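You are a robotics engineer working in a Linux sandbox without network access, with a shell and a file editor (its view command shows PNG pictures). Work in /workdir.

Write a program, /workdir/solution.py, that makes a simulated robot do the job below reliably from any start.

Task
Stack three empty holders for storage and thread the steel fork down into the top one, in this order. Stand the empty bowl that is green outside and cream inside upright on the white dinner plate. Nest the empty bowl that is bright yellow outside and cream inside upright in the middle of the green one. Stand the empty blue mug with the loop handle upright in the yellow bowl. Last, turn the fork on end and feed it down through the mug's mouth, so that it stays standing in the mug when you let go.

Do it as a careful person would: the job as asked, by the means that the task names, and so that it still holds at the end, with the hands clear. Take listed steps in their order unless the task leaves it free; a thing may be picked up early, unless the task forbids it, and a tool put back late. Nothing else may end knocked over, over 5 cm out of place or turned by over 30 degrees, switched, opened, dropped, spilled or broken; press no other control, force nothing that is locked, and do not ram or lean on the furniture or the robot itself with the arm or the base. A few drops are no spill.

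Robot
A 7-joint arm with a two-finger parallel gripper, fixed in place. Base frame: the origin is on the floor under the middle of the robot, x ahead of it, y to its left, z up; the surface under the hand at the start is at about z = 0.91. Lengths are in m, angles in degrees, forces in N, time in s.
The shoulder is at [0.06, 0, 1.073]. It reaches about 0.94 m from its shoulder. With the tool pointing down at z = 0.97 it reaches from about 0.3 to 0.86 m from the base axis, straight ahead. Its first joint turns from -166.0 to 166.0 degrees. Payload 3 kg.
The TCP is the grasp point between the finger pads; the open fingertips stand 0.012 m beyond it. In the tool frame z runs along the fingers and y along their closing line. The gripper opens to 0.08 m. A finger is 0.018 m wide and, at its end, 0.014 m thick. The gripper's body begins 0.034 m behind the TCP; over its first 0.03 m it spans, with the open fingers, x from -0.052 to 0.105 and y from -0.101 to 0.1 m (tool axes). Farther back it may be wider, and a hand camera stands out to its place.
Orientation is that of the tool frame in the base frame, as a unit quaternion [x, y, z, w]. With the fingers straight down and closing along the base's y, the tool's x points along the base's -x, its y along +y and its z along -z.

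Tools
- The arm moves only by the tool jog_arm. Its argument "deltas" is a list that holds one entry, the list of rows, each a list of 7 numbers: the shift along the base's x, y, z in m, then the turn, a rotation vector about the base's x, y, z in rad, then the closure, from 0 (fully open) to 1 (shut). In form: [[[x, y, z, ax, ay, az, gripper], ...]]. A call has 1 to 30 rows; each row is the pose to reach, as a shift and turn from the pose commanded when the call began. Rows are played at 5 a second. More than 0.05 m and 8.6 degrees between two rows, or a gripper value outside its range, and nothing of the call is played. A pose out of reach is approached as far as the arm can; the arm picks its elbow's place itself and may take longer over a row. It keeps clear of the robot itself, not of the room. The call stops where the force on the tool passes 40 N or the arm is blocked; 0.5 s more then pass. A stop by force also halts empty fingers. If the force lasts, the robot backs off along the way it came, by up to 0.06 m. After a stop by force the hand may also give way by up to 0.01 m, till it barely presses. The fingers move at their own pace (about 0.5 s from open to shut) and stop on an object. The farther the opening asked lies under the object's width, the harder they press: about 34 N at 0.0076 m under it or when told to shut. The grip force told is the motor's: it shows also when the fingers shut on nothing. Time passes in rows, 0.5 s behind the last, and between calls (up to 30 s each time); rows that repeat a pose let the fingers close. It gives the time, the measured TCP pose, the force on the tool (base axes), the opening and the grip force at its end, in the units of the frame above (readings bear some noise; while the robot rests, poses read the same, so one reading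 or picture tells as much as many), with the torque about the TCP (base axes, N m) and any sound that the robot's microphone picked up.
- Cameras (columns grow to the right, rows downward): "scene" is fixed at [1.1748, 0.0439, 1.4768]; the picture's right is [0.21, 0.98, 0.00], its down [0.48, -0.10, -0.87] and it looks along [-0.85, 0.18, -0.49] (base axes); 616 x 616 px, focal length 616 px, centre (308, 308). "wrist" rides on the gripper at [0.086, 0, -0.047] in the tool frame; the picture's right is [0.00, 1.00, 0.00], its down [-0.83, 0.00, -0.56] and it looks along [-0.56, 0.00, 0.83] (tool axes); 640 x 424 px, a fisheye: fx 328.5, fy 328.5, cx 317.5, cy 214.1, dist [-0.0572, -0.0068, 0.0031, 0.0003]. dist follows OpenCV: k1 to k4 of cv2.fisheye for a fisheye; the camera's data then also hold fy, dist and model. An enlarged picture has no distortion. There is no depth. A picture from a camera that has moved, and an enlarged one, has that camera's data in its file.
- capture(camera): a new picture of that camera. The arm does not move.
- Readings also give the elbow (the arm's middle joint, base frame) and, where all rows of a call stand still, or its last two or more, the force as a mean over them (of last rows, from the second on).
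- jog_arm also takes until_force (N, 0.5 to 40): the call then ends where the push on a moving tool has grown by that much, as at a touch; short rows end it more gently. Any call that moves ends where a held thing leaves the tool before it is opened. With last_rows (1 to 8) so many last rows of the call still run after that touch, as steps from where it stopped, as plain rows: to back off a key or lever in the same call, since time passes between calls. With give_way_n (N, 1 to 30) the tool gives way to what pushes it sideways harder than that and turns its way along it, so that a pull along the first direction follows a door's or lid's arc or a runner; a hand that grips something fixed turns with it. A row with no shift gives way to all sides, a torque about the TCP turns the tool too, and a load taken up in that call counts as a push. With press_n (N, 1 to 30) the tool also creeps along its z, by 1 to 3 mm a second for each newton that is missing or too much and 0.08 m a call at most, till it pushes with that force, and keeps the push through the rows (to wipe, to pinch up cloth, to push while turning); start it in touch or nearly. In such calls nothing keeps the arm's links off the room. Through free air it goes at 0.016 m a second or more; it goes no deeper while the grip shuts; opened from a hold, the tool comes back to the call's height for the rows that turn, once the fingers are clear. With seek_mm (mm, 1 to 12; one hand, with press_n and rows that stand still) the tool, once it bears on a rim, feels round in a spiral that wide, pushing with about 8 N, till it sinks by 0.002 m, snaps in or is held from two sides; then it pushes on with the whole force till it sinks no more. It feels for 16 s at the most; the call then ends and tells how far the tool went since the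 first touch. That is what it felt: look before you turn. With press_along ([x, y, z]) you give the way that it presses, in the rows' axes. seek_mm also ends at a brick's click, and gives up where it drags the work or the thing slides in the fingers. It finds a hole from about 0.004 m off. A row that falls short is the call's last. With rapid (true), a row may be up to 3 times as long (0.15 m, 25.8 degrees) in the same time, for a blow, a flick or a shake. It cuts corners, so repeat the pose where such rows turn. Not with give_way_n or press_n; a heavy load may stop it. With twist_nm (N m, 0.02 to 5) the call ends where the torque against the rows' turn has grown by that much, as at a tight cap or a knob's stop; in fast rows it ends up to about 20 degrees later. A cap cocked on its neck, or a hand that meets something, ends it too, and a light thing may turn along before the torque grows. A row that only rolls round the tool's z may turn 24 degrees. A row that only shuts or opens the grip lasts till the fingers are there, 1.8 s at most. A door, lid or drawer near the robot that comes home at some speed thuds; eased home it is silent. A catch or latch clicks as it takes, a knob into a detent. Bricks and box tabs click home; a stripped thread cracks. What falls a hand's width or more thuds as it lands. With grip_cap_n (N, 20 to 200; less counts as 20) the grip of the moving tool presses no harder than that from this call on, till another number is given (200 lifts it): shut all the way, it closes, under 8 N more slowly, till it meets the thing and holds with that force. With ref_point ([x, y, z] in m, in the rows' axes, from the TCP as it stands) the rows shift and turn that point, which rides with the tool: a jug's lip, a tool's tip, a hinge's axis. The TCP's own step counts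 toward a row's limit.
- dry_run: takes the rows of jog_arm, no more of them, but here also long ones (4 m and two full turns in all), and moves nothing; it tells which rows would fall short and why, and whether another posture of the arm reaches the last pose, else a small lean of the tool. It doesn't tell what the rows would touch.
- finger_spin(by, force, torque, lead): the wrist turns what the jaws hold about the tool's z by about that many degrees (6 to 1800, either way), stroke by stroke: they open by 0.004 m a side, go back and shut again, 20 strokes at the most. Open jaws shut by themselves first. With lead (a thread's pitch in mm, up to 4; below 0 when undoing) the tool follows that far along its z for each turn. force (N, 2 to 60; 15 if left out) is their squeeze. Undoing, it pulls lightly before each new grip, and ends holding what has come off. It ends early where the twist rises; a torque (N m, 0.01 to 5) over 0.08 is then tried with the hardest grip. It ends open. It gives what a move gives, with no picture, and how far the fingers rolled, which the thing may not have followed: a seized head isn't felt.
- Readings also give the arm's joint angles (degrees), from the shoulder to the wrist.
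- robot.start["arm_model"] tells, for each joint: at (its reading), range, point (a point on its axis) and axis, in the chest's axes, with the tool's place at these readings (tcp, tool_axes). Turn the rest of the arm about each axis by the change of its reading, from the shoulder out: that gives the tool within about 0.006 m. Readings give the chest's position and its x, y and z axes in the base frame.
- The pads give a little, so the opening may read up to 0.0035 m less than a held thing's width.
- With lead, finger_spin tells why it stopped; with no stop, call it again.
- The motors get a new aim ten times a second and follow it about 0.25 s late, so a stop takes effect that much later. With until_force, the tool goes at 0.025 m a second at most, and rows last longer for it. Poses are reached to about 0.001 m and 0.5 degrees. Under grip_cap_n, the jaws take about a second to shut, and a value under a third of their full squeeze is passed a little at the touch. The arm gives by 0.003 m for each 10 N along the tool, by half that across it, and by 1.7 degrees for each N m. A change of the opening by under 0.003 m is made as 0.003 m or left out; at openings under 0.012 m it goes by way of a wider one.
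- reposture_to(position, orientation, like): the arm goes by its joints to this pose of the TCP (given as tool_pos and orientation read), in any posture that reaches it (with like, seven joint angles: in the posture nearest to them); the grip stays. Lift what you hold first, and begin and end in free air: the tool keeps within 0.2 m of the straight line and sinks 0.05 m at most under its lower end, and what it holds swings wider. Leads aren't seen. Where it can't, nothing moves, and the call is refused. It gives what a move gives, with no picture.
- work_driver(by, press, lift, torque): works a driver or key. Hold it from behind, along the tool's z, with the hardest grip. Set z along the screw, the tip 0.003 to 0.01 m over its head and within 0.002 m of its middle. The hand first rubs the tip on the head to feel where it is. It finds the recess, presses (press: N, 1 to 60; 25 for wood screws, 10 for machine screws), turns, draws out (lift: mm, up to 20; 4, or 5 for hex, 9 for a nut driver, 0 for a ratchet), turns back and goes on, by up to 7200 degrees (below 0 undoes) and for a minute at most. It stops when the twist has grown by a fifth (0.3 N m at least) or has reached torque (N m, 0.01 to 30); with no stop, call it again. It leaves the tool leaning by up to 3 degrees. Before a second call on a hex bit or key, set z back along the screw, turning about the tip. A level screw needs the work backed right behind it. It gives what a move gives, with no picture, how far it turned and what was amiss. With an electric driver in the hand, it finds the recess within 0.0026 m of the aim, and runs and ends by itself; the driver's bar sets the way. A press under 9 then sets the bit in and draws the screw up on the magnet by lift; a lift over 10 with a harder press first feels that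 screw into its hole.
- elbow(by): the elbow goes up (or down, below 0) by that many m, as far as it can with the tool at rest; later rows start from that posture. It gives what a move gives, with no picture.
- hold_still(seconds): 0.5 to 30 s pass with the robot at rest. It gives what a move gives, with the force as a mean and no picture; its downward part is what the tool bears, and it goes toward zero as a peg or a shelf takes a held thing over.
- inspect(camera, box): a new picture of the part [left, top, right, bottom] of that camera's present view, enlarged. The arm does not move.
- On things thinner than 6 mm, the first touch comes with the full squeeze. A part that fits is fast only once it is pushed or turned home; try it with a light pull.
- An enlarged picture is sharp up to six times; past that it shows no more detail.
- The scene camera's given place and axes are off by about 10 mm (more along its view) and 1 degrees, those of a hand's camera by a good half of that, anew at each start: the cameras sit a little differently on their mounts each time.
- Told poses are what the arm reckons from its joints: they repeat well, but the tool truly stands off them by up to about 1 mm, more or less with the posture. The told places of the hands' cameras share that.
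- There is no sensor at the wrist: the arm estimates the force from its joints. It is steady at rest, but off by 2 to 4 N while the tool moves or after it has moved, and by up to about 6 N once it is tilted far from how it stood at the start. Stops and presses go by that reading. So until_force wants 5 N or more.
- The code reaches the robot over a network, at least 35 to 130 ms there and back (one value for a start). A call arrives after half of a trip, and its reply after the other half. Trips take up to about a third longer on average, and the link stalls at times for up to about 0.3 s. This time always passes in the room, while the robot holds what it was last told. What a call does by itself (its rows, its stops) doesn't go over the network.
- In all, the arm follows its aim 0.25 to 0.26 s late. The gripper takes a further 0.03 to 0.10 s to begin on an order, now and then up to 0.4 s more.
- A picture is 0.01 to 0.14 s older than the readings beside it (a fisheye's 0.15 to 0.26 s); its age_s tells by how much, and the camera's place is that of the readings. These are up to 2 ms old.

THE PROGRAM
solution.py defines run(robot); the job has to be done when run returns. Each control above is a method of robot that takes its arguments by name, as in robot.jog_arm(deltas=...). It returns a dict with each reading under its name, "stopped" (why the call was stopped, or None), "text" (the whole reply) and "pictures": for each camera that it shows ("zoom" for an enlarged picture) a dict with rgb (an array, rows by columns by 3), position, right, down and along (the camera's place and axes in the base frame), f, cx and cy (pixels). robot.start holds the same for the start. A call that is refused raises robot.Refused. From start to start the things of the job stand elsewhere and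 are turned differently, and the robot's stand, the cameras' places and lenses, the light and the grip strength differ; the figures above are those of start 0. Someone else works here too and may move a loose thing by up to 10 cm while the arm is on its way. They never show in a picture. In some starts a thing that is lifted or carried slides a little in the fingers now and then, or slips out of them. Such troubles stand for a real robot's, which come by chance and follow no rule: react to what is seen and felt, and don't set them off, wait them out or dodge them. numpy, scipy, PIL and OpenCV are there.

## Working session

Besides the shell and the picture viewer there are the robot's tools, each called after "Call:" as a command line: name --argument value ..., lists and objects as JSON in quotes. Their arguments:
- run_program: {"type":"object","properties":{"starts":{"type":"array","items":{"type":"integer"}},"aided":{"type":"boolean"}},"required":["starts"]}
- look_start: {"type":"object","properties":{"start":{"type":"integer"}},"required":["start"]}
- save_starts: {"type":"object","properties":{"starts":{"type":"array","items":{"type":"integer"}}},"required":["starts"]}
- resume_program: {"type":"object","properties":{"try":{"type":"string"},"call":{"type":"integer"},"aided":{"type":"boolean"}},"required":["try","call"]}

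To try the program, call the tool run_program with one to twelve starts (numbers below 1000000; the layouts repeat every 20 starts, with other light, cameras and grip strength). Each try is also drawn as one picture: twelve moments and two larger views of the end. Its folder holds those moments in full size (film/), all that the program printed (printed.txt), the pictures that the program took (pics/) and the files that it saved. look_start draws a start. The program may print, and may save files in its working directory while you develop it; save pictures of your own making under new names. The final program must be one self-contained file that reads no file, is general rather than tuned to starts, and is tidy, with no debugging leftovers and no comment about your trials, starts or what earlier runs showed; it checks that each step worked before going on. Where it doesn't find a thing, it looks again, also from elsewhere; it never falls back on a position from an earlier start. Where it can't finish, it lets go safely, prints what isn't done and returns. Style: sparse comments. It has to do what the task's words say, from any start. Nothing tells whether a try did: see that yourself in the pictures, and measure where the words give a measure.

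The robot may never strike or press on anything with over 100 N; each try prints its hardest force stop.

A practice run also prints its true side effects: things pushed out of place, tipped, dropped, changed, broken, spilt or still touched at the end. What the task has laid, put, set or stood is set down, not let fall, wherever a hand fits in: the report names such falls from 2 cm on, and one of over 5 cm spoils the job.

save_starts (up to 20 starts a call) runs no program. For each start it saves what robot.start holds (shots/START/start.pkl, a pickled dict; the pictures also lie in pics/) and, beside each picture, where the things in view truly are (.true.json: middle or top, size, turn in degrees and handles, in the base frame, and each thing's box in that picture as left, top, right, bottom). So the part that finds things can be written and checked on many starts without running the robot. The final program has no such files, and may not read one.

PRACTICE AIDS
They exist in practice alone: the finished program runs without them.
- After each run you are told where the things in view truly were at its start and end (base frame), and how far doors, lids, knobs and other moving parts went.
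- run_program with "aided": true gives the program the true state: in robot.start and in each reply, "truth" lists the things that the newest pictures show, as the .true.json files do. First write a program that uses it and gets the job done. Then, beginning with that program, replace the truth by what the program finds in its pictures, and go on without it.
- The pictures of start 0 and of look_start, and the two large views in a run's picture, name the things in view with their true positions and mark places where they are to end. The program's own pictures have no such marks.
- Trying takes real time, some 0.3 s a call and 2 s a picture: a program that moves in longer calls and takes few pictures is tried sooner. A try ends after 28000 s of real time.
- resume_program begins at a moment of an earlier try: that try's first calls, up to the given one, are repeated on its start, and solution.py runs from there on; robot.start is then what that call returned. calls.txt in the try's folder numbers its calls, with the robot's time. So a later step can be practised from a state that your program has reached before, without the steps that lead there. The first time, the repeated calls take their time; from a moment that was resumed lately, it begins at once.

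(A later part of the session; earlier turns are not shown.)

```bash
cd /workdir && cat dev/p3_fork.py dev/p4_arm.py
```

```text
# The fork as it lies: distance from its middle towards the tines, half width, height
FORK = np.array([(-0.0975, 0.0020, 0.0020), (-0.094, 0.0048, 0.0022), (-0.088, 0.0053, 0.0025), (-0.060, 0.0050, 0.0045),
                 (-0.040, 0.0045, 0.0060), (-0.020, 0.0035, 0.0085), (0.000, 0.0025, 0.0115), (0.012, 0.0021, 0.0130),
                 (0.020, 0.0040, 0.0120), (0.030, 0.0085, 0.0090), (0.040, 0.0113, 0.0050), (0.050, 0.0123, 0.0025),
                 (0.060, 0.0123, 0.0035), (0.075, 0.0117, 0.0085), (0.0975, 0.0107, 0.0205)])
TIP = np.array([FORK[-1, 0], 0.0, FORK[-1, 2]])
Placing = namedtuple("Placing", "origin axes score")


def fork_edge(along):
    return np.column_stack([np.interp(along, FORK[:, 0], FORK[:, k]) for k in range(3)])


FORK_SIDE = fork_edge(np.r_[-0.0975, -0.096, np.arange(-0.094, 0.01, 0.004), np.arange(0.012, 0.098, 0.002)])
OUTLINE = np.vstack([FORK_SIDE[::-1], FORK_SIDE * [1, -1, 1]])
FLANK = np.vstack([(-0.112, 0.004, 0.002), fork_edge(np.linspace(-0.097, 0.097, 20)) + [0, 0.012, 0], (0.112, 0.006, 0.02)])


def best_outline(view, origins, axes, costs=0, outline=OUTLINE):
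    """Of these places for the fork, the one whose outline runs best along edges of the picture."""
    pixels = view.pixels(origins[:, None] + outline @ axes.transpose(0, 2, 1))
    tx, ty = np.moveaxis(unit(np.gradient(pixels, axis=1)), -1, 0)
    gx, gy = (view.read(part, pixels) for part in view.slope)
    edge = np.maximum(np.abs(gx * ty - gy * tx) - np.abs(gx * tx + gy * ty), 0)
    scores = mean_seen(edge / (edge + 0.02), view.read(view.sight, pixels) > 0.99, 0.4)
    k = (scores - costs).argmax()
    return Placing(origins[k], axes[k], scores[k])


def fit_fork(view, fork, stages, pivot=(0, 0, 0), stiffness=0.0, outline=OUTLINE):
    """Refine a fork's place; a stage has the (range, step) of shifts along (mm) and turns about its axes."""
    for stage in stages:
        spans = (stage.get(key, (0, 1)) for key in ("x", "y", "z", "roll", "pitch", "yaw"))
        moves = combinations(*(np.arange(-half, half + step / 2, step) for half, step in spans))
        axes = fork.axes @ Rotation.from_rotvec(moves[:, 3:], degrees=True).as_matrix()
        origins = fork.origin + (pivot + moves[:, :3] / 1000) @ fork.axes.T - axes @ pivot
        fork = best_outline(view, origins, axes, stiffness * np.abs(moves).sum(1), outline)
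    return fork


def fit_lying_fork(view, fork):
    """The best fit near this place, scored by its edges and by bare ground that is alike on both sides."""
    stages = [dict(x=(18, 3), y=(8, 1), yaw=(6, 1)), dict(x=(3, 0.5), y=(1, 0.3), yaw=(1, 0.25))]
    flipped = Placing(fork.origin, fork.axes * [-1, -1, 1], 0)
    origin, axes, edges = max((fit_fork(view, f, stages) for f in (fork, flipped)), key=lambda f: f.score)
    flanks = origin + np.array([FLANK, FLANK * [1, -1, 1]]) @ axes.T
    (light, seen), (busy, _) = view.sample(view.light, flanks), view.sample(view.busy, flanks)
    marks = mean_seen(np.abs(light[0] - light[1]), seen.all(0), 0.1) + mean_seen(busy.ravel(), seen.ravel(), 0.1)
    return Placing(origin, axes, edges * view.sample(view.light, origin + OUTLINE @ axes.T)[1].mean() - marks)


def fit_standing_fork(view, mug):
    """The best fit for the handle of a fork that leans in this mug."""
    side, lean, offset = combinations(np.arange(0, 360, 2.0), np.arange(18, 42, 1.5), [-0.012, 0, 0.012]).T
    axes = Rotation.from_euler("ZY", np.column_stack([side, 90 + lean]), degrees=True).as_matrix()
    tips = mug.centre - MUG_DEPTH * mug.normal - 0.026 * heading(side) + offset[:, None] * heading(side + 90)
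    handle = OUTLINE[OUTLINE[:, 0] < 0.005]
    origins = tips - axes @ [TIP[0], 0, 0.01]
    end_on = (unit(origins - view.position) * axes[..., 0]).sum(1) > 0.88
    fork = best_outline(view, origins, axes, end_on, handle)
    return fit_fork(view, fork, [dict(x=(8, 4), y=(3, 0.75), z=(12, 4), yaw=(3, 0.75))], outline=handle)


def fork_candidates(views, front, around, half, count=4):
    """Places on the counter where a grey strip of the fork's size has bare ground all round it."""
    cell = 0.002
    points = grid(around, half + 0.14, cell, COUNTER + 0.007).astype(np.float32)
    steel = marked = weight = 0
    for view in views:
        busy, seen = view.sample(view.busy, points)
        coloured = ramp(view.sample(view.vivid, points)[0], 0.2, 0.3)
        share = seen / ((points - np.float32(view.position)) ** 2).sum(-1) ** 2
        steel += share * cv2.dilate(busy, disc(2)) * (1 - cv2.dilate(coloured, disc(2)))
        marked += share * np.maximum(busy, coloured)
        weight += share
    steel, marked = steel / (weight + 1e-6), marked / (weight + 1e-6)
    usable = (steel > 0.4) & (cv2.blur(marked, (25, 25)) < 0.7) & within_reach(points) & (front.inland(points) > 0.01)
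    centres = points[70:-70:2, 70:-70:2][usable[70:-70:2, 70:-70:2]]
    if not len(centres):
        return []
    shaft, head = np.arange(-0.09, 0.03, 0.012), np.arange(0.04, 0.095, 0.012)
    flank = np.vstack([combinations(shaft[:-1], [0.014, 0.021]), combinations(head, [0.024])])
    ends = combinations([-0.125, -0.115, 0.115, 0.125], [-0.004, 0, 0.004])

    def cover(image, part, turned):
        spots = (centres[:, None, :2] + part @ turned[:2, :2].T - points[0, 0, :2]) / cell
        return View.read(image, spots[..., ::-1]).mean(1)

    turns = Rotation.from_rotvec(np.arange(0, 360, 4)[:, None] * UP, degrees=True).as_matrix()
    scores = np.array([np.minimum(cover(steel, combinations(shaft, [0]), t),
                                  cover(steel, combinations(head, [-0.009, 0, 0.009]), t))
                       - cover(marked, flank, t) - cover(marked, flank * [1, -1], t) - cover(marked, ends, t)
                       for t in turns])
    found = []
    while len(found) < count and scores.max() > 0.2:
        i, j = np.unravel_index(scores.argmax(), scores.shape)
        found.append(Placing(np.r_[centres[j, :2], COUNTER], turns[i], scores[i, j]))
        scores[:, np.linalg.norm(centres - centres[j], axis=1) < 0.05] = 0
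    return found


def find_fork(view, front, around, half):
    fits = [fit_lying_fork(view, fork) for fork in fork_candidates([view], front, around, half)]
    return max((fork for fork in fits if fork.score > 0.35), key=lambda fork: fork.score, default=None)


def likeliest_fork(views, front):
    def worth(fork):
        nearest = sorted(views, key=lambda view: np.linalg.norm(view.position - fork.origin))
        return np.mean(sorted(fit_lying_fork(view, fork).score for view in nearest[:4])[-2:]) + 0.3 * fork.score

    return max(fork_candidates(views, front, 0.3 * front.inward, 0.72, count=10), key=worth, default=None)


SAFE = 1.09  # a hand at this height passes over the dishes
SHUT, EASED = 1.0, 0.75
SHOULDER = np.array([0.06, 0.0, 1.073])
DOWN = np.diag([-1.0, 1.0, -1.0])
HAND = np.vstack([combinations([0], [-0.032, -0.008, 0.008, 0.032], [0.012]),
                  combinations([-0.03, 0.03], np.linspace(-0.101, 0.101, 9), [-0.034, -0.07]),
                  combinations([-0.052], [-0.02, 0.02], [-0.055, -0.09]),
                  combinations([0.075, 0.095, 0.112], [-0.015, 0.015], [-0.035, -0.07]),
                  *(circle(-back * UP, UP, 0.06, np.arange(0, 360, 45.0)) for back in (0.12, 0.17))])


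def axes_of(poses):
    angles = (poses[..., 3:] * [-1, 1, 1]).reshape(-1, 3)
    return (DOWN @ Rotation.from_euler("ZYX", angles, degrees=True).as_matrix()).reshape(*poses.shape[:-1], 3, 3)


def angles_of(axes, near):
    """Yaw, pitch and roll of these tool axes, with the yaw nearest to the given one."""
    yaw, pitch, roll = Rotation.from_matrix(DOWN @ axes).as_euler("ZYX", degrees=True) * [-1, 1, 1]
    return np.array([near + wrap(yaw - near), pitch, roll])


def pose_with(point, place, angles):
    """The pose with these angles that brings a point of the tool frame to a place."""
    pose = np.r_[place, angles]
    return shifted(pose, -axes_of(pose) @ point)


def shifted(poses, shift):
    return np.concatenate([poses[..., :3] + shift, poses[..., 3:]], -1)


def drawn_back(poses, distance):
    return shifted(poses, -distance * axes_of(poses)[..., 2])


def at_height(poses, z):
    return shifted(poses, (z - poses[..., 2:3]) * UP)


def stretch(poses):
    """How far the wrist lies beyond the arm's easy reach."""
    along = axes_of(poses)[..., 2]
    wrist = poses[..., :3] - 0.207 * along - SHOULDER
    span = np.hypot(np.linalg.norm(np.cross(wrist, along), axis=-1) - 0.088, (wrist * along).sum(-1))
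    return np.maximum(span - 0.695, 0)


def drawn_in(poses, allowed=0.0):
    for _ in range(3):
        poses = shifted(poses, -np.maximum(stretch(poses) - allowed, 0)[..., None] * heading(bearing(poses)))
    return poses


def raised(poses, z=SAFE):
    return drawn_in(at_height(poses, np.maximum(poses[..., 2:3], z)))


def carried(poses, points=HAND):
    return poses[..., None, :3] + points @ np.swapaxes(axes_of(poses), -1, -2)


def between(a, b, share, point):
    """A pose part of the way from a to b, with this point of the tool on an arc round the robot."""
    def blend(p, q):
        return p + (q - p) * share

    allowed = np.maximum(stretch(a), stretch(b))
    a, b = (shifted(pose, axes_of(pose) @ point) for pose in (a, b))
    poses = a + (b - a) * np.asarray(share)[..., None]
    radius = blend(np.hypot(a[..., 0], a[..., 1]), np.hypot(b[..., 0], b[..., 1]))
    poses[..., :2] = radius[..., None] * heading(blend(bearing(a), bearing(b)))[..., :2]
    return drawn_in(shifted(poses, -axes_of(poses) @ point), allowed)


class Arm:
    def __init__(self, robot):
        self.robot, self.closure, self.load = robot, 0.0, np.zeros(3)
        model, chest = robot.start["arm_model"], np.array(robot.start["chest position"])
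        self.zero, self.limits = np.radians(model["at"]), np.array(model["range"], float)
        self.limits[0] = -135, 135  # the robot's column stands behind
        self.limits[3, 0] = 30  # the elbow is straight well before its stop
        self.pivots, self.shafts = np.array(model["point"]) + chest, unit(np.array(model["axis"], float))
        self.tool = np.array(model["tcp"]) + chest, np.array(model["tool_axes"]).T
        self.note(robot.start)

    def note(self, reply):
        self.position = np.array(reply["tool_pos"], float)
        self.axes = Rotation.from_quat(reply["orientation"]).as_matrix()
        self.joints = np.radians(reply["joint angles"])
        self.pose = np.r_[self.position, angles_of(self.axes, np.degrees(self.joints @ [1, 0, 1, 0, 0, 0, -1]))]
        self.width, self.stopped = reply["gripper_width"], reply.get("stopped")

    def play(self, poses, **options):
        turns = Rotation.from_matrix(axes_of(poses) @ self.axes.T).as_rotvec()
        rows = np.column_stack([poses[:, :3] - self.position, turns, np.full(len(poses), self.closure)])
        self.note(self.robot.jog_arm(deltas=[rows.tolist()], **options))

    def leg(self, start, goal, step, eased=True):
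        fine = between(start, goal, np.linspace(0, 1, 21), self.load)
        length = np.linalg.norm(np.diff(fine[:, :3], axis=0), axis=1).max() * 20
        count = int(max(length / step, np.abs(goal - start)[3:].sum() / 5.4)) + 1
        share = np.arange(1, count + 1) / count
        return between(start, goal, share * share * (3 - 2 * share) if eased else share, self.load)

    def trace(self, *legs, touch=None):
        """Go along these poses; tell whether the last was reached."""
        path = np.vstack([*legs, legs[-1][-1]])
        for part in np.array_split(path, -(-len(path) // 30)):
            self.play(part, **({"until_force": touch} if touch else {}))
            if self.stopped or np.linalg.norm(self.position - part[-1, :3]) > 0.006:
                return False
            if np.abs(self.pose - part[-1])[3:].max() > 2.5:
                return False
        return True

    def move(self, *goals, step=0.03, touch=None):
        legs = (self.leg(start, goal, step, not touch) for start, goal in zip((self.pose, *goals), goals))
        return self.trace(*legs, touch=touch)

    def check_load(self):
        if self.closure == SHUT and not self.loaded:
            raise Trouble("the load slipped out of the fingers")

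    def insist(self, reached):
        self.check_load()
        if not reached:
            raise Blocked(self.stopped or "the arm fell short")

    def go(self, *goals, **options):
        self.insist(self.move(*goals, **options))

    def raise_elbow(self):
        """Bring an elbow that has drifted to the side back up."""
        if abs(np.degrees(self.joints[2])) > 35:
            with suppress(self.robot.Refused):
                self.note(self.robot.elbow(by=0.2))

    def grip(self, closure):
        self.closure = closure
        self.play(np.array([self.pose] * 4))

    @property
    def loaded(self):
        return self.closure == SHUT and self.width > 0.0015

    def to_base(self, points):
        return self.position + points @ self.axes.T

    def to_tool(self, points):
        return (points - self.position) @ self.axes

    def fingers(self):
        tip = combinations([-0.012, 0.012], self.width / 2 + np.array([-0.001, 0.018]), [0.013])
        root = combinations([-0.014, 0.014], self.width / 2 + np.array([0.0, 0.032]), [-0.036])
        return [self.to_base(np.vstack([tip, root]) * [1, side, 1]) for side in (-1, 1)]

    def forward(self, joints):
        """Tool positions, tool axes and Jacobians for rows of joint angles."""
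        axes, origin = np.tile(np.eye(3), (len(joints), 1, 1)), np.zeros((len(joints), 3))
        shafts, pivots = [], []
        for shaft, pivot, angle in zip(self.shafts, self.pivots, (joints - self.zero).T):
            shafts.append(axes @ shaft)
            pivots.append(axes @ pivot + origin)
            axes = axes @ Rotation.from_rotvec(np.outer(angle, shaft)).as_matrix()
            origin = pivots[-1] - axes @ pivot
        position, shafts = axes @ self.tool[0] + origin, np.stack(shafts, 1)
        swings = np.cross(shafts, position[:, None] - np.stack(pivots, 1))
        return position, axes @ self.tool[1], np.concatenate([swings, shafts], 2).transpose(0, 2, 1)

    def strain(self, *legs):
        """For rows of routes, a cost for nearing the joints' limits; 1 or more is out of range."""
        joints, start, worst = np.tile(self.joints, (len(legs[0]), 1)), self.pose, 0
        for goals in legs:
            for share in (*np.linspace(0, 1, 15)[1:], 1.0, 1.0):
                poses = between(start, goals, share, self.load)
                position, axes, jacobian = self.forward(joints)
                turns = Rotation.from_matrix(axes_of(poses) @ axes.transpose(0, 2, 1)).as_rotvec()
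                error = np.column_stack([poses[:, :3] - position, turns])
                square = jacobian @ jacobian.transpose(0, 2, 1) + 1e-4 * np.eye(6)
                joints = joints + np.einsum("nij,ni->nj", jacobian, np.linalg.solve(square, error[..., None])[..., 0])
                margins = np.minimum(np.degrees(joints) - self.limits[:, 0], self.limits[:, 1] - np.degrees(joints))
                worst = np.maximum(worst, (np.maximum(1 - margins / 25, 0) ** 2).sum(1))
            worst = np.maximum(worst, 200 * np.linalg.norm(error[:, :3], axis=1))
            start = goals
        return worst
```

```bash
cd /workdir && sed -n 1,260p dev/p5_job.py
```

```text
EYE, GAZE = np.array([0.086, 0.0, -0.047]), np.array([-0.44, 0.0, 0.9])
YAWS = np.arange(-105, 196, 15.0)
FORK_LEAN = 20.0

# Grips on the fork: camera towards the tines (1) or the handle (-1), pitch, roll, place along it
STANDING_GRIPS = np.array([(1, 30, 0, -0.058), (1, 25, 0, -0.064)])
FETCHING_GRIPS = np.vstack([combinations([1, -1], [0, 15, 28], [0], [-0.05, -0.025, 0]),
                            combinations([1, -1], [0, 15], [-11, 11], [-0.005])])

# How a vessel was taken: its rim in the tool frame, what fit_slide made of that, and its handle's side
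Taken = namedtuple("Taken", "hold slide handle")


def rim_grasp(name, rim, yaw, side):
    shape, tipped = SHAPES[name], tipping(rim.normal)
    axes = tipped @ axes_of(np.array([0, 0, 0, yaw, 0, side * shape.lean]))
    place = rim.centre + side * shape.wall * tipped @ heading(yaw + 90) + shape.bite * axes[:, 2]
    return np.r_[place, angles_of(axes, yaw)]


def levelled(hold, centre, yaw):
    """The pose that holds a rim level at this centre."""
    x, y, z = hold.normal
    return pose_with(hold.centre, centre, [yaw, *np.degrees([np.arcsin(x), np.arctan2(-y, -z)])])


def fork_grasp(fork, grip):
    """The pose at which the open fingers straddle the fork and touch the counter."""
    side, pitch, roll, along = grip
    place = fork.origin + along * fork.axes[:, 0]
    middle = bearing(place) + 45
    pose = np.r_[place, middle + wrap(bearing(-side * fork.axes[:, 0]) - middle), pitch, roll]
    tips = combinations([-0.009, 0.009], [-0.027, 0.027], [0.012]) @ axes_of(pose).T
    return at_height(pose, COUNTER - tips[:, 2].min())


class Job:
    def __init__(self, robot):
        self.robot, self.arm = robot, Arm(robot)
        self.mount, self.front, self.clutter = np.zeros(6), None, None
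        self.rims, self.handle, self.fork, self.mug_spot = {}, heading(0), None, None
        self.held = self.hold = self.taken = self.grip = self.chosen = None
        self.done, self.seated, self.homes, self.shunned, self.fetches = [], set(), {}, [], 0

    # Looking

    def look(self):
        picture = self.robot.capture(camera="wrist")["pictures"]["wrist"]
        return View(picture, self.mount, self.arm.fingers())

    def glance(self):
        """Where the fixed camera sees the stacked mug, if it does."""
        return spot(View(self.robot.capture(camera="scene")["pictures"]["scene"]), "mug", stacked("mug"))

    def peer(self, aim, distance, yaw, pitch, used=()):
        """Look at a place from the nearest convenient stand to the given one, but not from the used sides."""
        arm, options = self.arm, combinations(bearing(aim) + YAWS, [pitch, 0, -15])
        wanted = np.array([pose_with(EYE + distance * GAZE, aim, [*option, 0]) for option in options])
        poses = raised(wanted)
        cost = 3 * arm.strain(poses) + np.abs(options - [yaw, pitch]).sum(1) / 120 + 4 * apart(poses, wanted)
        cost += sum(2 * ramp(np.abs(wrap(options[:, 0] - side)), 100, 0) for side in used)
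        arm.move(raised(arm.pose), poses[(cost + self.crowding(carried(poses))).argmin()])
        arm.raise_elbow()
        return self.look()

    def circle_round(self, aim, *stands):
        """Views of a place at these distances and pitches, each from a new side."""
        used = []
        for distance, pitch in stands:
            yield self.peer(aim, distance, self.arm.pose[3], pitch, used)
            used.append(self.arm.pose[3])

    def sweep(self, low=-60, high=100):
        """Views of the counter between two bearings, out from the near side and back from the far one."""
        bearings = np.linspace(high, low, int((high - low) / 40) + 2)
        stands = [(b, 35 * (-1) ** (k + 1), 0) for k, b in enumerate(bearings)] + [(b, 165, 15) for b in bearings[::-1]]
        for b, turn, pitch in stands:
            yield self.peer(0.62 * heading(b) + COUNTER * UP, 0.45, b + turn, pitch)

    def survey(self):
        scene = View(self.robot.start["pictures"]["scene"])
        self.rims = {name: Rim(place, UP, 0, None) for name in STEPS if (place := spot(scene, name)) is not None}
        spread = [bearing(rim.centre) for rim in self.rims.values()] + [-40, 70] * (len(self.rims) < len(STEPS))
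        self.take_stock(list(self.sweep(min(spread) - 5, max(spread) + 15)))
        for name in SHAPES:
            if name not in self.rims:
                self.seek(name)

    def take_stock(self, views):
        for _ in range(2):
            sightings = [(view, name, rim) for view in views for name in SHAPES if (rim := search(view, name))]
            if sightings:
                self.mount = calibrate(sightings)
        for name in SHAPES:
            rims = [rim for _, seen, rim in sightings if seen == name]
            if rims:
                self.rims[name] = max(rims, key=lambda rim: sum(
                    other.support * (apart(other.centre, rim.centre) < 0.02) for other in rims) + rim.support)
        if "mug" in self.rims:
            self.handle = handle_side(views, self.rims["mug"])
        bare = [self.past_dishes(view) for view in views]
        self.front = find_front(bare, np.reshape([rim.centre for rim in self.rims.values()], (-1, 3)))
        self.fork = likeliest_fork(bare, self.front)
        known = [self.body(name) for name in (*self.rims, *["fork"] * (self.fork is not None))]
        self.clutter = map_clutter(views, known, self.front)

    def past_dishes(self, view):
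        return view.without(*(self.body(name) for name in self.rims))

    def body(self, name):
        if name == "fork":
            return self.fork.origin + OUTLINE @ self.fork.axes.T
        rim = self.rims[name]
        points = solid(name, rim)
        if name == "mug":
            loop = combinations([0.04, 0.08], [-0.01, 0.01], [-0.075, -0.012])
            points = np.vstack([points, rim.centre + loop @ [self.handle, np.cross(UP, self.handle), rim.normal]])
        return points

    def notice(self, view, name, half):
        """Find a thing on the stack or near where it last was, and remember it."""
        layers = list(SHAPES)
        clear = view.without(*(self.body(other) for other in layers[layers.index(name) + 1:] if other in self.rims))
        rim = None
        if name in STEPS and STEPS[name].onto in self.rims:
            rim = find_rim(clear, name, np.r_[self.rims[STEPS[name].onto].centre[:2], stacked(name)], 0.04)
        if not rim and name in self.rims:
            last = self.rims[name].centre
            rim = find_rim(clear, name, np.r_[last[:2], COUNTER + height(name)], half) or find_rim(clear, name, last, half)
        if rim:
            self.rims[name] = rim
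            if name == "mug":
                self.handle = handle_side([view], rim)
        return bool(rim)

    def seek(self, name):
        """Look for a vessel or the plate where it last was, then from other sides, then everywhere."""
        if name in self.rims:
            views = []
            for view in self.circle_round(self.rims[name].centre, (0.26, 10), (0.34, -15), (0.34, 0)):
                if self.notice(view, name, 0.18) and tilt(self.rims[name].normal) < 11:
                    return view
                views.append(view)
            if rim := find_leaning(views, name, self.rims[name].centre):
                self.rims[name] = rim
                return views[-1]
        for view in self.sweep():
            if rim := search(view, name):
                self.rims[name] = rim
                view = self.peer(rim.centre, 0.26, self.arm.pose[3], 10)
                if self.notice(view, name, 0.05):
                    return view
        raise Lost(f"the {TITLES[name]} can't be found standing upright")

    def seek_fork(self):
        """Look for the fork where it last was, then all over the counter from close by."""
        places = [radius * heading(b) + COUNTER * UP for b in range(110, -70, -20) for radius in (0.52, 0.74)]
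        guesses = [(place, 1) for place in places if self.front.inland(place) > 0]
        guesses += [(place, 2) for place, _ in guesses[::-1]]
        if self.fork is not None:
            guesses.insert(0, (np.r_[self.fork.origin[:2], COUNTER], 3))
        for place, looks in guesses:
            for view in self.circle_round(place, *[(0.3, 20), (0.33, 20), (0.36, 20)][:looks]):
                if fork := find_fork(self.past_dishes(view), self.front, place, 0.2):
                    self.fork = fork
                    return
        raise Lost("the fork can't be found on the counter")

    # Checking

    def stands(self, name):
        rim, step = self.rims[name], STEPS[name]
        return (apart(rim.centre, self.rims[step.within].centre) < step.slack
                and abs(rim.centre[2] - stacked(name)) < 0.01 and tilt(rim.normal) < step.tilt)

    def check(self, name):
        """Look at a vessel and its neighbours, and tell whether it is in its place in the stack."""
        view = self.seek(name)
        for other in ("mug", "yellow", "plate"):
            if other != name and apart(self.rims[other].centre, self.rims[name].centre) < 0.3:
                self.notice(view, other, 0.12)
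        if name == "mug" and self.stands(name):
            self.mug_spot = self.glance()
        return self.stands(name)

    def fork_stands(self):
        """Tell whether a fork that was last seen near the mug stands in it."""
        mug = self.rims["mug"].centre
        if self.fork is None or apart(self.fork.origin, mug) > 0.1:
            return False
        for view in self.circle_round(mug + 0.03 * UP, (0.28, 20), (0.28, 10), (0.28, 10)):
            self.notice(view, "mug", 0.12)
            if fit_standing_fork(view, self.rims["mug"]).score > 0.52:
                self.notice(view, "yellow", 0.12)
                if apart(self.rims["mug"].centre, self.rims["yellow"].centre) > 0.03:
                    raise Lost("the mug has left its place")
                return True
        return False

    # Moving

    def gaps(self, points, *ignored):
        """How far each point is from the things of the job and any other clutter."""
        posts = [(rim.centre, SHAPES[name].profile[0][0]) for name, rim in self.rims.items() if name not in ignored]
        if "mug" in self.rims and "mug" not in ignored:
            posts.append((self.rims["mug"].centre + 0.055 * self.handle - 0.012 * UP, 0.023))
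        gaps = self.clutter(points) if self.clutter else np.ones(points.shape[:-1])
        for top, radius in posts:
            gaps = np.minimum(gaps, np.maximum(apart(points, top) - radius, points[..., 2] - top[2]))
        return gaps

    def crowding(self, clouds, *ignored):
        risk = 2 * ramp(self.gaps(clouds, *ignored), 0.025, -0.005) ** 2
        return risk.max(-1) + 0.1 * risk.sum(-1)

    def easiest(self, poses, extra, hovers=None):
        """The index of the pose that is best reached from above it, and that pose's cost."""
        hovers = shifted(poses, 0.07 * UP) if hovers is None else hovers
        cost = self.arm.strain(raised(hovers), hovers, poses) + np.abs(poses[:, 3] - self.arm.pose[3]) / 900 + extra
        for pose in self.shunned:
            cost += (apart(poses, pose) < 0.04) & (np.abs(poses[:, 3] - pose[3]) < 25)
        self.chosen = poses[cost.argmin()]
        return cost.argmin(), cost.min()

    def travel(self, pose):
        arm, high = self.arm, raised(pose)
        arm.go(raised(arm.pose), high)
        if np.linalg.norm(high - pose) > 0.002:
            arm.go(pose, touch=10)

    def follow(self):
        """Move what is known of the held thing along with the hand."""
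        arm = self.arm
        if self.held == "fork":
            self.fork = Placing(arm.to_base(self.hold.origin), arm.axes @ self.hold.axes, self.hold.score)
        else:
            self.rims[self.held] = Rim(arm.to_base(self.hold.centre), arm.axes @ self.hold.normal, 0, None)
        if self.held == "mug":
            self.handle = heading(arm.pose[3] + self.taken.handle)

    def carry(self, goal):
        """Take the load to above the goal, as low as is safe, so that a slip does the least harm."""
        arm = self.arm
        self.follow()
        poses = arm.leg(arm.pose, goal, 0.02)
        load = arm.to_tool(self.body(self.held))
        slack = 0.003 + (SHAPES[self.held].bite if self.held in SHAPES else 0.02)  # how far it can slide and be held
        sagged = load @ Rotation.from_euler("x", [[-15], [15]], degrees=True).as_matrix() + slack * UP
        points = carried(poses, np.vstack([HAND, load, *sagged]))
        rises = COUNTER + 0.02 - points[..., 2].min(1)[:, None] + np.arange(0, 0.22, 0.005)
        risky = self.gaps(points[:, None] + rises[..., None, None] * UP, self.held).min(-1) < 0.015
        heights = poses[:, 2] + np.where(risky, rises + 0.005, rises[:, :1]).max(1)
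        rows = np.arange(len(poses))
        poses = drawn_in(at_height(poses, (heights - 0.015 * np.abs(rows - rows[:, None])).max(1)[:, None]))
        arm.insist(arm.trace(arm.leg(arm.pose, poses[0], 0.012), poses))

    def set_down(self, pose):
        if self.arm.move(shifted(pose, 0.025 * UP), touch=7):
            self.arm.move(shifted(pose, -0.015 * UP), step=0.003, touch=6)
```

```bash
cd /workdir && sed -n 260,520p dev/p5_job.py; cat dev/dbg.py; cat dev/e8.py
```

```text
    def close_on(self, name, widest):
        self.arm.grip(SHUT)
        if not self.arm.loaded or self.arm.width > widest:
            raise Blocked(f"the fingers missed the {TITLES[name]}")
        self.held = name

    def let_go(self, back=0.04):
        arm = self.arm
        if self.held:
            self.follow()
        self.held, arm.load = None, np.zeros(3)
        if arm.closure > EASED:
            arm.grip(EASED)
        arm.move(drawn_back(arm.pose, back), step=0.015)
        arm.move(raised(arm.pose, arm.pose[2] + back))

    def put_back(self):
        """Set whatever is still held down on the counter, and clear the hand."""
        arm = self.arm
        if self.held and arm.loaded:
            if self.held == "fork":
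                pose = self.fork_bed()
            else:
                centre = self.homes[self.held] + height(self.held) * UP
                pose = levelled(self.hold, centre, self.best_yaw(centre))
            with suppress(Trouble):
                self.carry(pose)
            if arm.loaded:
                self.set_down(at_height(arm.pose, pose[2]))
        self.let_go(0.04 if arm.pose[2] < SAFE + 0.05 else 0.01)

    # Bowls and mug

    def pick(self, name):
        arm, rim = self.arm, self.rims[name]
        options = combinations(bearing(rim.centre) + YAWS, [-1, 1])
        poses = np.array([rim_grasp(name, rim, *option) for option in options])
        hovers = at_height(poses, max(SAFE, rim.centre[2] + 0.1))
        extra = self.crowding(carried(poses), name) + 25 * (poses[:, 2].max() - poses[:, 2])
        if name == "mug":
            extra += 3 * ramp(unit(poses[:, :3] - rim.centre) @ self.handle, 0.2, 0.7)
        k, _ = self.easiest(poses, extra, hovers)
        arm.closure = 0.55
        self.travel(hovers[k])
        for gaps in ([0.045], [0.035, 0]):
            rim = find_rim(self.look(), name, rim.centre, 0.02, rim.normal)
            if not rim:
                raise Trouble(f"the {TITLES[name]} is no longer where it was")
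            self.rims[name], grasp = rim, rim_grasp(name, rim, *options[k])
            arm.go(*(drawn_back(grasp, gap) for gap in gaps), touch=9)
        self.close_on(name, 0.008)
        axes = axes_of(grasp)
        self.hold = rim._replace(centre=(rim.centre - grasp[:3]) @ axes, normal=rim.normal @ axes)
        slide, _ = fit_slide(self.look(), name, self.hold, arm.position, arm.axes)
        self.taken, arm.load = Taken(self.hold, slide, bearing(self.handle) - arm.pose[3]), self.hold.centre
        self.seated.discard(name)
        self.homes.setdefault(name, np.r_[rim.centre[:2], COUNTER])

    def check_hold(self):
        """See how the vessel sits in the fingers now, and give the view past it."""
        arm, view = self.arm, self.look()
        arm.check_load()
        slide, score = fit_slide(view, self.held, self.taken.hold, arm.position, arm.axes)
        if score > 0.4:
            self.hold = slid(self.taken.hold, *(slide - self.taken.slide))
        self.follow()
        return view.without(self.body(self.held))

    def best_yaw(self, centre, *ignored):
        """The yaw of the hand that best brings the held rim to this centre."""
        yaws = bearing(centre) + YAWS
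        poses = np.array([levelled(self.hold, centre, yaw) for yaw in yaws])
        return yaws[self.easiest(poses, self.crowding(carried(poses), self.held, *ignored))[0]]

    def seat(self, yaw):
        """The pose that has the held vessel in its place in the stack."""
        centre = np.r_[self.rims[STEPS[self.held].onto].centre[:2], stacked(self.held)]
        if self.held == "mug":
            centre -= 0.005 * heading(yaw + self.taken.handle)  # leaves room for the handle
        return levelled(self.hold, centre, yaw)

    def place(self, name):
        arm, onto = self.arm, STEPS[name].onto
        for _ in range(5):
            yaw = self.best_yaw(np.r_[self.rims[onto].centre[:2], stacked(name)], onto)
            self.carry(self.seat(yaw))
            self.aim(onto)
            seat = self.seat(yaw)
            if apart(seat, arm.pose) < 0.015:
                self.set_down(seat)
                self.check_hold()
                if arm.stopped and abs(self.rims[name].centre[2] - stacked(name)) < 0.013:
                    self.seated.add(name)
                    return self.let_go()
        raise Blocked(f"the {TITLES[name]} would not seat")

    def aim(self, onto):
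        """Find what the held vessel goes onto."""
        before = self.rims[onto].centre
        rim = find_rim(self.check_hold(), onto, before, 0.03)
        for rise in (0.04, 0.06):
            if not rim:
                self.arm.go(raised(self.arm.pose, self.arm.pose[2] + rise), step=0.015)
                rim = find_rim(self.check_hold(), onto, before, 0.14)
        if not rim or (onto in STEPS and apart(rim.centre, before) > 0.015):
            raise Moved(f"the {TITLES[onto]} is no longer where it was")
        self.rims[onto] = rim

    def stack(self, name):
        if not (self.check(name) and name in self.seated):
            self.pick(name)
            self.place(name)
            if not self.check(name):
                raise Trouble(f"the {TITLES[name]} does not stand as it should")
        self.done.append(name)

    # Fork

    def plan_fork(self, grips, extra=0):
        poses = np.array([fork_grasp(self.fork, grip) for grip in grips])
        k, cost = self.easiest(poses, self.crowding(carried(poses)) + extra)
        return grips[k], cost

    def pick_fork(self, grip):
        arm = self.arm
        arm.closure = 0.6
        self.travel(shifted(fork_grasp(self.fork, grip), 0.07 * UP))
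        fork = fit_lying_fork(self.past_dishes(self.look()), self.fork)
        if fork.score < 0.33 or fork.axes[:, 0] @ self.fork.axes[:, 0] < 0.9:
            raise Trouble("the fork is no longer where it was")
        self.fork, grasp = fork, fork_grasp(fork, grip)
        arm.go(shifted(grasp, 0.03 * UP), shifted(grasp, 0.008 * UP), touch=9)
        arm.move(shifted(grasp, -0.008 * UP), step=0.002, touch=6)
        arm.go(shifted(arm.pose, 0.001 * UP))
        self.close_on("fork", 0.015)
        self.hold = Placing(arm.to_tool(fork.origin) * [1, 0, 1], arm.axes.T @ fork.axes, fork.score)
        self.grip, arm.load = grip, self.hold.origin
        self.homes.setdefault("fork", fork.origin)

    def fork_bed(self):
        """The pose that lays the held fork where the hand can best take it the right way round."""
        arm, ends = self.arm, list(self.homes.values())
        places = [(a + b) / 2 for i, a in enumerate(ends) for b in ends[i:]]
        turns = Rotation.from_rotvec(np.arange(0, 360, 20)[:, None] * UP, degrees=True).as_matrix()
        forks = [Placing(place, turn, 0) for place in places for turn in turns]
        poses, later = (np.array([fork_grasp(fork, grip) for fork in forks]) for grip in (self.grip, STANDING_GRIPS[0]))
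        lying = np.array([fork.origin + OUTLINE[::6] @ fork.axes.T + 0.02 * UP for fork in forks])
        extra = (self.crowding(lying) + self.crowding(carried(poses)) + self.crowding(carried(later))
                 + ramp(np.abs(later[:, 3] - bearing(later) - 45), 100, 150) + 50 * stretch(shifted(later, 0.07 * UP))
                 + apart(poses, arm.pose) + ramp(self.front.inland(lying).min(1), 0.05, 0))
        return poses[self.easiest(poses, extra)[0]]

    def check_fork(self, *stages):
        """See how the fork sits in the fingers now."""
        arm, view = self.arm, self.look()
        arm.check_load()
        self.follow()
        pivot = (arm.position - self.fork.origin) @ self.fork.axes * [1, 0, 0] + 0.005 * UP
        fork = fit_fork(view, self.fork, stages, pivot, stiffness=0.003)
        if fork.score > 0.5:
            self.hold = Placing(arm.to_tool(fork.origin), arm.axes.T @ fork.axes, fork.score)

    def fork_pose(self, yaw, depth):
        """The pose that has the fork on end, leaning away from the hand, with its tip this deep in the mug."""
        mug, along = self.rims["mug"], self.hold.axes[:, 0]
        tip = mug.centre - depth * mug.normal - np.interp(depth, [0, MUG_DEPTH], [0.003, 0.016]) * heading(yaw)
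        pitch = np.degrees(np.arctan2(along[2], along[0])) - 90 + FORK_LEAN
        return pose_with(self.hold.origin + self.hold.axes @ TIP, tip, [yaw, pitch, 0])

    def stand_fork(self):
        arm, mug = self.arm, self.rims["mug"]
        slipping = dict(x=(24, 2), y=(1, 1), pitch=(44, 2)), dict(x=(2, 0.5), y=(1, 0.5), pitch=(2, 0.5), yaw=(1, 0.5))
        self.check_fork(dict(x=(8, 0.5), y=(2, 0.5), z=(2, 1), yaw=(2, 0.5)))
        inwards = max(0.14 - self.front.inland(self.fork.origin), 0) * self.front.inward
        arm.go(shifted(arm.pose, 0.02 * UP), raised(shifted(arm.pose, inwards), SAFE + 0.02), step=0.02)
        self.check_fork(*slipping)
        yaws = bearing(mug.centre) + YAWS
        poses, hovers = (np.array([self.fork_pose(yaw, depth) for yaw in yaws]) for depth in (MUG_DEPTH, -0.035))
        extra = self.crowding(carried(poses)) + 0.15 * (1 - heading(yaws) @ self.handle)
        yaw = yaws[self.easiest(poses, extra, hovers)[0]]
        arm.go(self.fork_pose(yaw, -0.035), step=0.02)
        self.check_fork(*slipping)
        seen = self.glance()
        if seen is not None and self.mug_spot is not None and apart(seen, self.mug_spot) > 0.025:
            raise Moved("the mug is no longer where it was")
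        arm.go(self.fork_pose(yaw, -0.02))
        if arm.move(self.fork_pose(yaw, 0), self.fork_pose(yaw, MUG_DEPTH - 0.015), touch=6):
            arm.move(self.fork_pose(yaw, MUG_DEPTH + 0.003), step=0.002, touch=5)
        if arm.loaded and arm.pose[2] > self.fork_pose(yaw, MUG_DEPTH - 0.03)[2]:
            raise Blocked("the fork would not go in")
        self.let_go(0.07)

    def thread(self):
        if self.fork_stands():
            return self.done.append("fork")
        self.seek_fork()
        grip, cost = self.plan_fork(STANDING_GRIPS)
        if cost < 0.9 + 0.5 * self.fetches:
            self.pick_fork(grip)
            self.stand_fork()
        else:
            self.pick_fork(self.plan_fork(FETCHING_GRIPS, np.abs(FETCHING_GRIPS) @ [0, 0, 0.025, 8])[0])
            self.put_back()
            self.fetches += 1

    def step_back(self):
        if self.done:
            self.done.pop()
        else:
            self.seek("plate")

    def work(self):
        self.survey()
        tries = dict.fromkeys(ORDER, 0)
        while len(self.done) < len(ORDER):
            name = ORDER[len(self.done)]
            tries[name] += 1
            if tries[name] > 10:
                raise Lost(f"the {TITLES[name]} could not be set in place")
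            try:
                if name == "fork":
                    self.thread()
                else:
                    self.stack(name)
            except Trouble as trouble:
                print(f"Trying again: {trouble}")
                if isinstance(trouble, Blocked):
                    self.shunned.append(self.chosen)
                self.put_back()
                if isinstance(trouble, Moved):
                    self.step_back()


def run(robot):
    job = Job(robot)
    try:
        job.work()
    except (Lost, robot.Refused) as reason:
        job.put_back()
        print(f"Not done: {', '.join(TITLES[name] for name in ORDER[len(job.done):])} ({reason})")


# ---------------------------------------------------------------- development only
import pickle as _pk, time as _tm, traceback as _tb
_LOG = []; _T = {}; _J = []
def _truth(reply):
    T = reply.get('truth')
    if not T: return
    for t in T:
        if 'centre' not in t: continue
        n = {'dinner plate': 'plate'}.get(t['name'], t['name'])
        if n == 'cereal bowl':
            if 'green' not in _T: n = 'green'
            elif 'yellow' not in _T: n = 'yellow'
            else:
                both = [u for u in T if u['name'] == 'cereal bowl']
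                if len(both) == 2: n = 'green' if t is both[0] else 'yellow'
                else: n = min(('green', 'yellow'), key=lambda k: np.linalg.norm(np.array(_T[k]['centre']) - t['centre']))
        _T[n] = t
def _rim(n):
    t = _T[n]; c = np.array(t['centre'], float)
    if n == 'mug': c -= 0.0187 * heading(t['yaw'])
    if n != 'fork': c[2] += height(n) / 2
    return c
class _Robot:
    def __init__(s, r):
        s.r = r; s.start = r.start; s.Refused = r.Refused; s.t = 0; s.n = 0; _truth(r.start)
    def __getattr__(s, name):
        def call(**kw):
            o = getattr(s.r, name)(**kw); s.t = o.get('t', s.t); s.n += 1; s.why = o.get('out of reach, approached as far as the arm can')
            if name == 'capture' and kw['camera'] == 'wrist':
                old = {k: np.array(v['centre']) for k, v in _T.items()}; _truth(o); j = _J[0]
                for k in old:
                    d = np.array(_T[k]['centre']) - old[k]
                    if np.linalg.norm(d) > 0.004 and k != j.held: print(f'      ~ {k} moved {np.round(d, 3)} tilt {_T[k]["tilt"]}')
                pic = dict(list(o['pictures'].values())[0])
                _LOG.append(dict(n=s.n, pic=pic, truth=dict(_T), pose=j.arm.pose, joints=j.arm.joints, w=j.arm.width, held=j.held, hold=None if j.hold is None else tuple(j.hold[:2]), taken=j.taken and (j.taken.hold[:2], j.taken.slide), mount=j.mount,
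                                 rims={k: (v.centre, v.normal) for k, v in j.rims.items()}, handle=j.handle, by=[f.name for f in _tb.extract_stack()[-6:-1]]))
            if o.get('stopped') and not ('as much as was asked' in o['stopped'] and kw['deltas'][0][0][2] > -0.0031 and kw['deltas'][0][-1][2] < -0.009): print(f'      ! call {s.n} stop {o["stopped"][:90]} at {o["tool_pos"]} F {o["contact_force"]} w {o["gripper_width"]}')
            return o
        return call
def _state(j, names):
    out = ''
    for n in names:
        if n == 'fork':
            f = j.fork
            if j.held == 'fork': f = Placing(j.arm.to_base(j.hold.origin), j.arm.axes @ j.hold.axes, j.hold.score)
            if f is None: out += ' fork None'; continue
            out += f' fork sc {f.score:.2f}'
            if j.held == 'fork': out += f' hold {np.round(j.hold.origin * 1000)} ang {np.degrees(np.arctan2(j.hold.axes[2, 0], j.hold.axes[0, 0])):.1f}'
            if n in _T:
                p = f.origin + OUTLINE @ f.axes.T
                out += f' e {np.round(((p.min(0) + p.max(0)) / 2 - _T[n]["centre"]) * 1000)} yaw {wrap(bearing(f.axes[:, 0]) - _T[n]["yaw"]):.0f} tilt {tilt(f.axes[:, 2]):.0f}/{_T[n]["tilt"]}'
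        elif n in j.rims:
            r = j.rims[n]; out += f' {n} sup {r.support:.2f} tilt {tilt(r.normal):.0f}'
            if n in _T:
                out += f'/{_T[n]["tilt"]} e {np.round((r.centre - _rim(n)) * 1000)}'
                if n == 'mug': out += f' h {wrap(bearing(j.handle) - _T[n]["yaw"]):.0f}'
        else: out += f' {n} None'
        out += ' |'
    return out
def _trace(name, names):
    f = getattr(Job, name)
    def g(j, *a, **k):
        try: o = f(j, *a, **k)
        except Exception as e:
            print(f'{j.robot.n:3d} {j.robot.t:6.1f} {name} raised {e!r}'); raise
        shown = (o[0].tolist(), round(float(o[1]), 2)) if isinstance(o, tuple) else '' if o is None or isinstance(o, View) else np.round(o, 3) if isinstance(o, np.ndarray) else o
        print(f'{j.robot.n:3d} {j.robot.t:6.1f} {name} {shown} w {j.arm.width} yaw {j.arm.pose[3] - bearing(j.arm.pose):.0f}', _state(j, names(j, *a))); return o
    setattr(Job, name, g)
_trace('survey', lambda j: ['plate', 'green', 'yellow', 'mug', 'fork'])
for _n in ('check', 'pick'): _trace(_n, lambda j, n, *a: [n])
_trace('aim', lambda j, o, *a: [j.held, o])
_trace('check_hold', lambda j, *a: [j.held])
for _n in ('seek_fork', 'pick_fork', 'check_fork'): _trace(_n, lambda j, *a: ['fork'])
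for _n in ('plan_fork', 'put_back', 'stand_fork', 'glance'): _trace(_n, lambda j, *a: [])
_trace('fork_stands', lambda j, *a: ['mug', 'yellow'])
_mv = Arm.trace
def _move(a, *g, **k):
    if _tb.extract_stack()[-2].name == 'carry': print('      route', np.round((g[1][::2, 2] - a.pose[2]) * 100).astype(int))
    ok = _mv(a, *g, **k)
    if not ok and not a.stopped: print(f'      ? call {a.robot.n} short at {np.round(a.pose, 3)} goal {np.round(g[-1][-1], 3)} joints {np.degrees(a.joints).round()} {a.robot.why}')
    return ok
Arm.trace = _move
_ez = Job.easiest
def _easiest(j, p, x, h=None):
    k, c = _ez(j, p, x, h)
    if c > 0.6: print(f'      cost {c:.2f} extra {(x + 0 * p[:, 0])[k]:.2f}')
    return k, c
Job.easiest = _easiest
_fs = fit_standing_fork
def fit_standing_fork(v, m):
    f = _fs(v, m); print(f'      standing score {f.score:.2f}'); return f
_init = Job.__init__
def _i(j, r): _J.append(j); _init(j, r)
Job.__init__ = _i
_run = run
def run(robot):
    import io, contextlib
    buf = io.StringIO()
    try:
        with contextlib.redirect_stdout(buf): _run(_Robot(robot))
    except Exception as e:
        buf.write(_tb.format_exc().replace('\n', '\n  ')); print('CRASH', repr(e)[:150], [f'{f.name}:{f.lineno}' for f in _tb.extract_tb(e.__traceback__)[-3:]])
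    finally:
        open('trace.txt', 'w').write(buf.getvalue())
        print('; '.join(l[:60] for l in buf.getvalue().splitlines() if l[:1].isalpha()))
        _pk.dump(_LOG, open('log.pkl', 'wb')); print('cpu', round(_tm.process_time()))


def _work(j):
    j.survey(); arm = j.arm; home = j.rims['green'].centre
    configs = [(0.0725, 19, 0.007), (0.0715, 18, 0.017)]
    for k in range(20):
        wall, lean, bite = configs[k % 2]; SHAPES['green'] = BOWL._replace(wall=wall, lean=lean, bite=bite)
        try:
            j.seek('green'); j.pick('green')
            c0 = arm.to_tool(np.array(_T['green']['centre'])); w0 = arm.width; t0 = _T['green']['tilt']; p = arm.pose
            e = np.round((j.rims['green'].centre - _rim('green')) * 1000)
            up = shifted(p, 0.07 * UP); side = 0.045 * heading(bearing(p) + 90)
            over = shifted(up, (home - j.rims['green'].centre) * [1, 1, 0])
            arm.go(up, step=0.012); arm.go(shifted(over, side), shifted(over, -side), shifted(over, side), over, step=0.02)
            j.check_hold(); c1 = arm.to_tool(np.array(_T['green']['centre']))
            print(f'X {k % 2} w {w0*1000:.0f} {arm.width*1000:.0f} t {t0} {_T["green"]["tilt"]} s {np.linalg.norm(c1 - c0) * 1000:.0f}', e if k < 4 else '')
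            j.set_down(at_height(over, p[2])); j.let_go()
        except Trouble as e:
            print(f'X {k % 2} {str(e)[:16]}'); j.put_back()
Job.work = _work
```

Call:
run_program --starts '[66,67,68,69,70,71]' --aided true

```text
start 66: the program ran to its end; ended at 237 s after 112 calls; force stops 0; side effects: none; picture: runs/033_start66/film.png
truly, at the start (base frame, m): cereal bowl middle [0.316, 0.568, 0.944], turned -80.0 degrees; dinner plate middle [0.526, 0.354, 0.922], turned -44.0 degrees; cereal bowl middle [0.605, 0.068, 0.944], turned 141.0 degrees; mug middle [0.188, 0.409, 0.957], turned 28.0 degrees; fork middle [0.157, 0.597, 0.921], turned -134.0 degrees
truly, at the end (base frame, m): cereal bowl middle [0.528, 0.356, 0.95], turned -118.0 degrees; dinner plate middle [0.526, 0.354, 0.922], turned -44.0 degrees; cereal bowl middle [0.531, 0.356, 0.975], turned 155.0 degrees; mug middle [0.543, 0.36, 1.001], turned 25.0 degrees; fork middle [0.548, 0.366, 1.042], turned -150.0 degrees; ramekin middle [0.746, 0.286, 0.939], turned -45.0 degrees
truly, parts that move: left pan cupboard door turns from 0 (shut) to 108 (open) degrees: 0 at the start, 0 to 0 on the way, 0 at the end

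cpu 34

start 67: the program ran to its end; ended at 226 s after 105 calls; force stops 0; side effects: none; picture: runs/033_start67/film.png
truly, at the start (base frame, m): cereal bowl middle [0.412, 0.53, 0.944], turned -49.0 degrees; dinner plate middle [0.528, 0.252, 0.922], turned -45.0 degrees; cereal bowl middle [0.658, 0.017, 0.944], turned -48.0 degrees; mug middle [0.304, 0.382, 0.957], turned -88.0 degrees; fork middle [0.139, 0.507, 0.921], turned 60.0 degrees
truly, at the end (base frame, m): cereal bowl middle [0.531, 0.253, 0.95], turned -50.0 degrees; dinner plate middle [0.528, 0.252, 0.922], turned -45.0 degrees; cereal bowl middle [0.532, 0.255, 0.975], turned -52.0 degrees; mug middle [0.534, 0.244, 1.002], turned -85.0 degrees; fork middle [0.511, 0.25, 1.044], turned 30.0 degrees
Trying again: the green bowl is no longer where it was
cpu 33

start 68: the program ran to its end; ended at 301 s after 145 calls; force stops 0; side effects: none; picture: runs/033_start68/film.png
truly, at the start (base frame, m): cereal bowl middle [0.403, 0.448, 0.944], turned 133.0 degrees; dinner plate middle [0.528, 0.252, 0.922], turned -45.0 degrees; cereal bowl middle [0.698, 0.071, 0.944], turned 45.0 degrees; mug middle [0.26, 0.357, 0.957], turned -85.0 degrees; fork middle [0.098, 0.515, 0.921], turned 105.0 degrees
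truly, at the end (base frame, m): cereal bowl middle [0.527, 0.252, 0.95], turned 122.0 degrees; dinner plate middle [0.528, 0.252, 0.922], turned -45.0 degrees; cereal bowl middle [0.527, 0.253, 0.975], turned 50.0 degrees; mug middle [0.527, 0.241, 1.001], turned -89.0 degrees; fork middle [0.503, 0.244, 1.041], turned 31.0 degrees
truly, parts that move: top worktop unit drawer slides from 0 (shut) to 475 (open) mm: 0 at the start, 0 to 0 on the way, 0 at the end
Trying again: the load slipped out of the fingers; Trying again: the fork is no longer where it was; Trying again: the fork is no longer where it was; Trying again: the fork is no longer where it was
cpu 37

start 69: the program ran to its end; ended at 228 s after 109 calls; force stops 0; side effects: none; picture: runs/033_start69/film.png
truly, at the start (base frame, m): cereal bowl middle [0.385, 0.561, 0.944], turned 143.0 degrees; dinner plate middle [0.554, 0.387, 0.922], turned -140.0 degrees; cereal bowl middle [0.691, 0.159, 0.944], turned -45.0 degrees; mug middle [0.217, 0.46, 0.957], turned 96.0 degrees; fork middle [0.188, 0.74, 0.921], turned -34.0 degrees
truly, at the end (base frame, m): cereal bowl middle [0.555, 0.39, 0.95], turned 139.0 degrees; dinner plate middle [0.554, 0.387, 0.922], turned -140.0 degrees; cereal bowl middle [0.553, 0.389, 0.975], turned -36.0 degrees; mug middle [0.552, 0.401, 1.001], turned 103.0 degrees; fork middle [0.545, 0.405, 1.043], turned -63.0 degrees; mixing bowl middle [0.658, 0.701, 0.966], turned -45.0 degrees
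truly, parts that move: top worktop unit drawer slides from 0 (shut) to 475 (open) mm: 0 at the start, 0 to 0 on the way, 0 at the end; second worktop unit drawer slides from 0 (shut) to 475 (open) mm: 0 at the start, 0 to 0 on the way, 0 at the end

cpu 30

start 70: the program ran to its end; ended at 225 s after 111 calls; force stops 0; side effects: none; picture: runs/033_start70/film.png
truly, at the start (base frame, m): cereal bowl middle [0.41, 0.543, 0.944], turned 144.0 degrees; dinner plate middle [0.54, 0.265, 0.922], turned 136.0 degrees; cereal bowl middle [0.72, 0.068, 0.944], turned 8.0 degrees; mug middle [0.248, 0.412, 0.957], turned -148.0 degrees; fork middle [0.128, 0.565, 0.921], turned 29.0 degrees
truly, at the end (base frame, m): cereal bowl middle [0.541, 0.261, 0.95], turned 132.0 degrees; dinner plate middle [0.54, 0.265, 0.922], turned 136.0 degrees; cereal bowl middle [0.538, 0.26, 0.975], turned 15.0 degrees; mug middle [0.527, 0.256, 1.002], turned -154.0 degrees; fork middle [0.519, 0.251, 1.042], turned 26.0 degrees
Trying again: the load slipped out of the fingers
cpu 31

start 71: the program ran to its end; ended at 222 s after 106 calls; force stops 0; side effects: none; picture: runs/033_start71/film.png
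truly, at the start (base frame, m): cereal bowl middle [0.306, 0.54, 0.944], turned 49.0 degrees; dinner plate middle [0.458, 0.323, 0.922], turned -45.0 degrees; cereal bowl middle [0.612, 0.007, 0.944], turned 44.0 degrees; mug middle [0.203, 0.399, 0.957], turned -168.0 degrees; fork middle [0.073, 0.609, 0.921], turned 32.0 degrees
truly, at the end (base frame, m): cereal bowl middle [0.458, 0.325, 0.95], turned 28.0 degrees; dinner plate middle [0.458, 0.323, 0.922], turned -45.0 degrees; cereal bowl middle [0.455, 0.324, 0.975], turned 47.0 degrees; mug middle [0.443, 0.322, 1.002], turned -165.0 degrees; fork middle [0.436, 0.316, 1.042], turned 22.0 degrees
Trying again: the green bowl is no longer where it was
cpu 38
```

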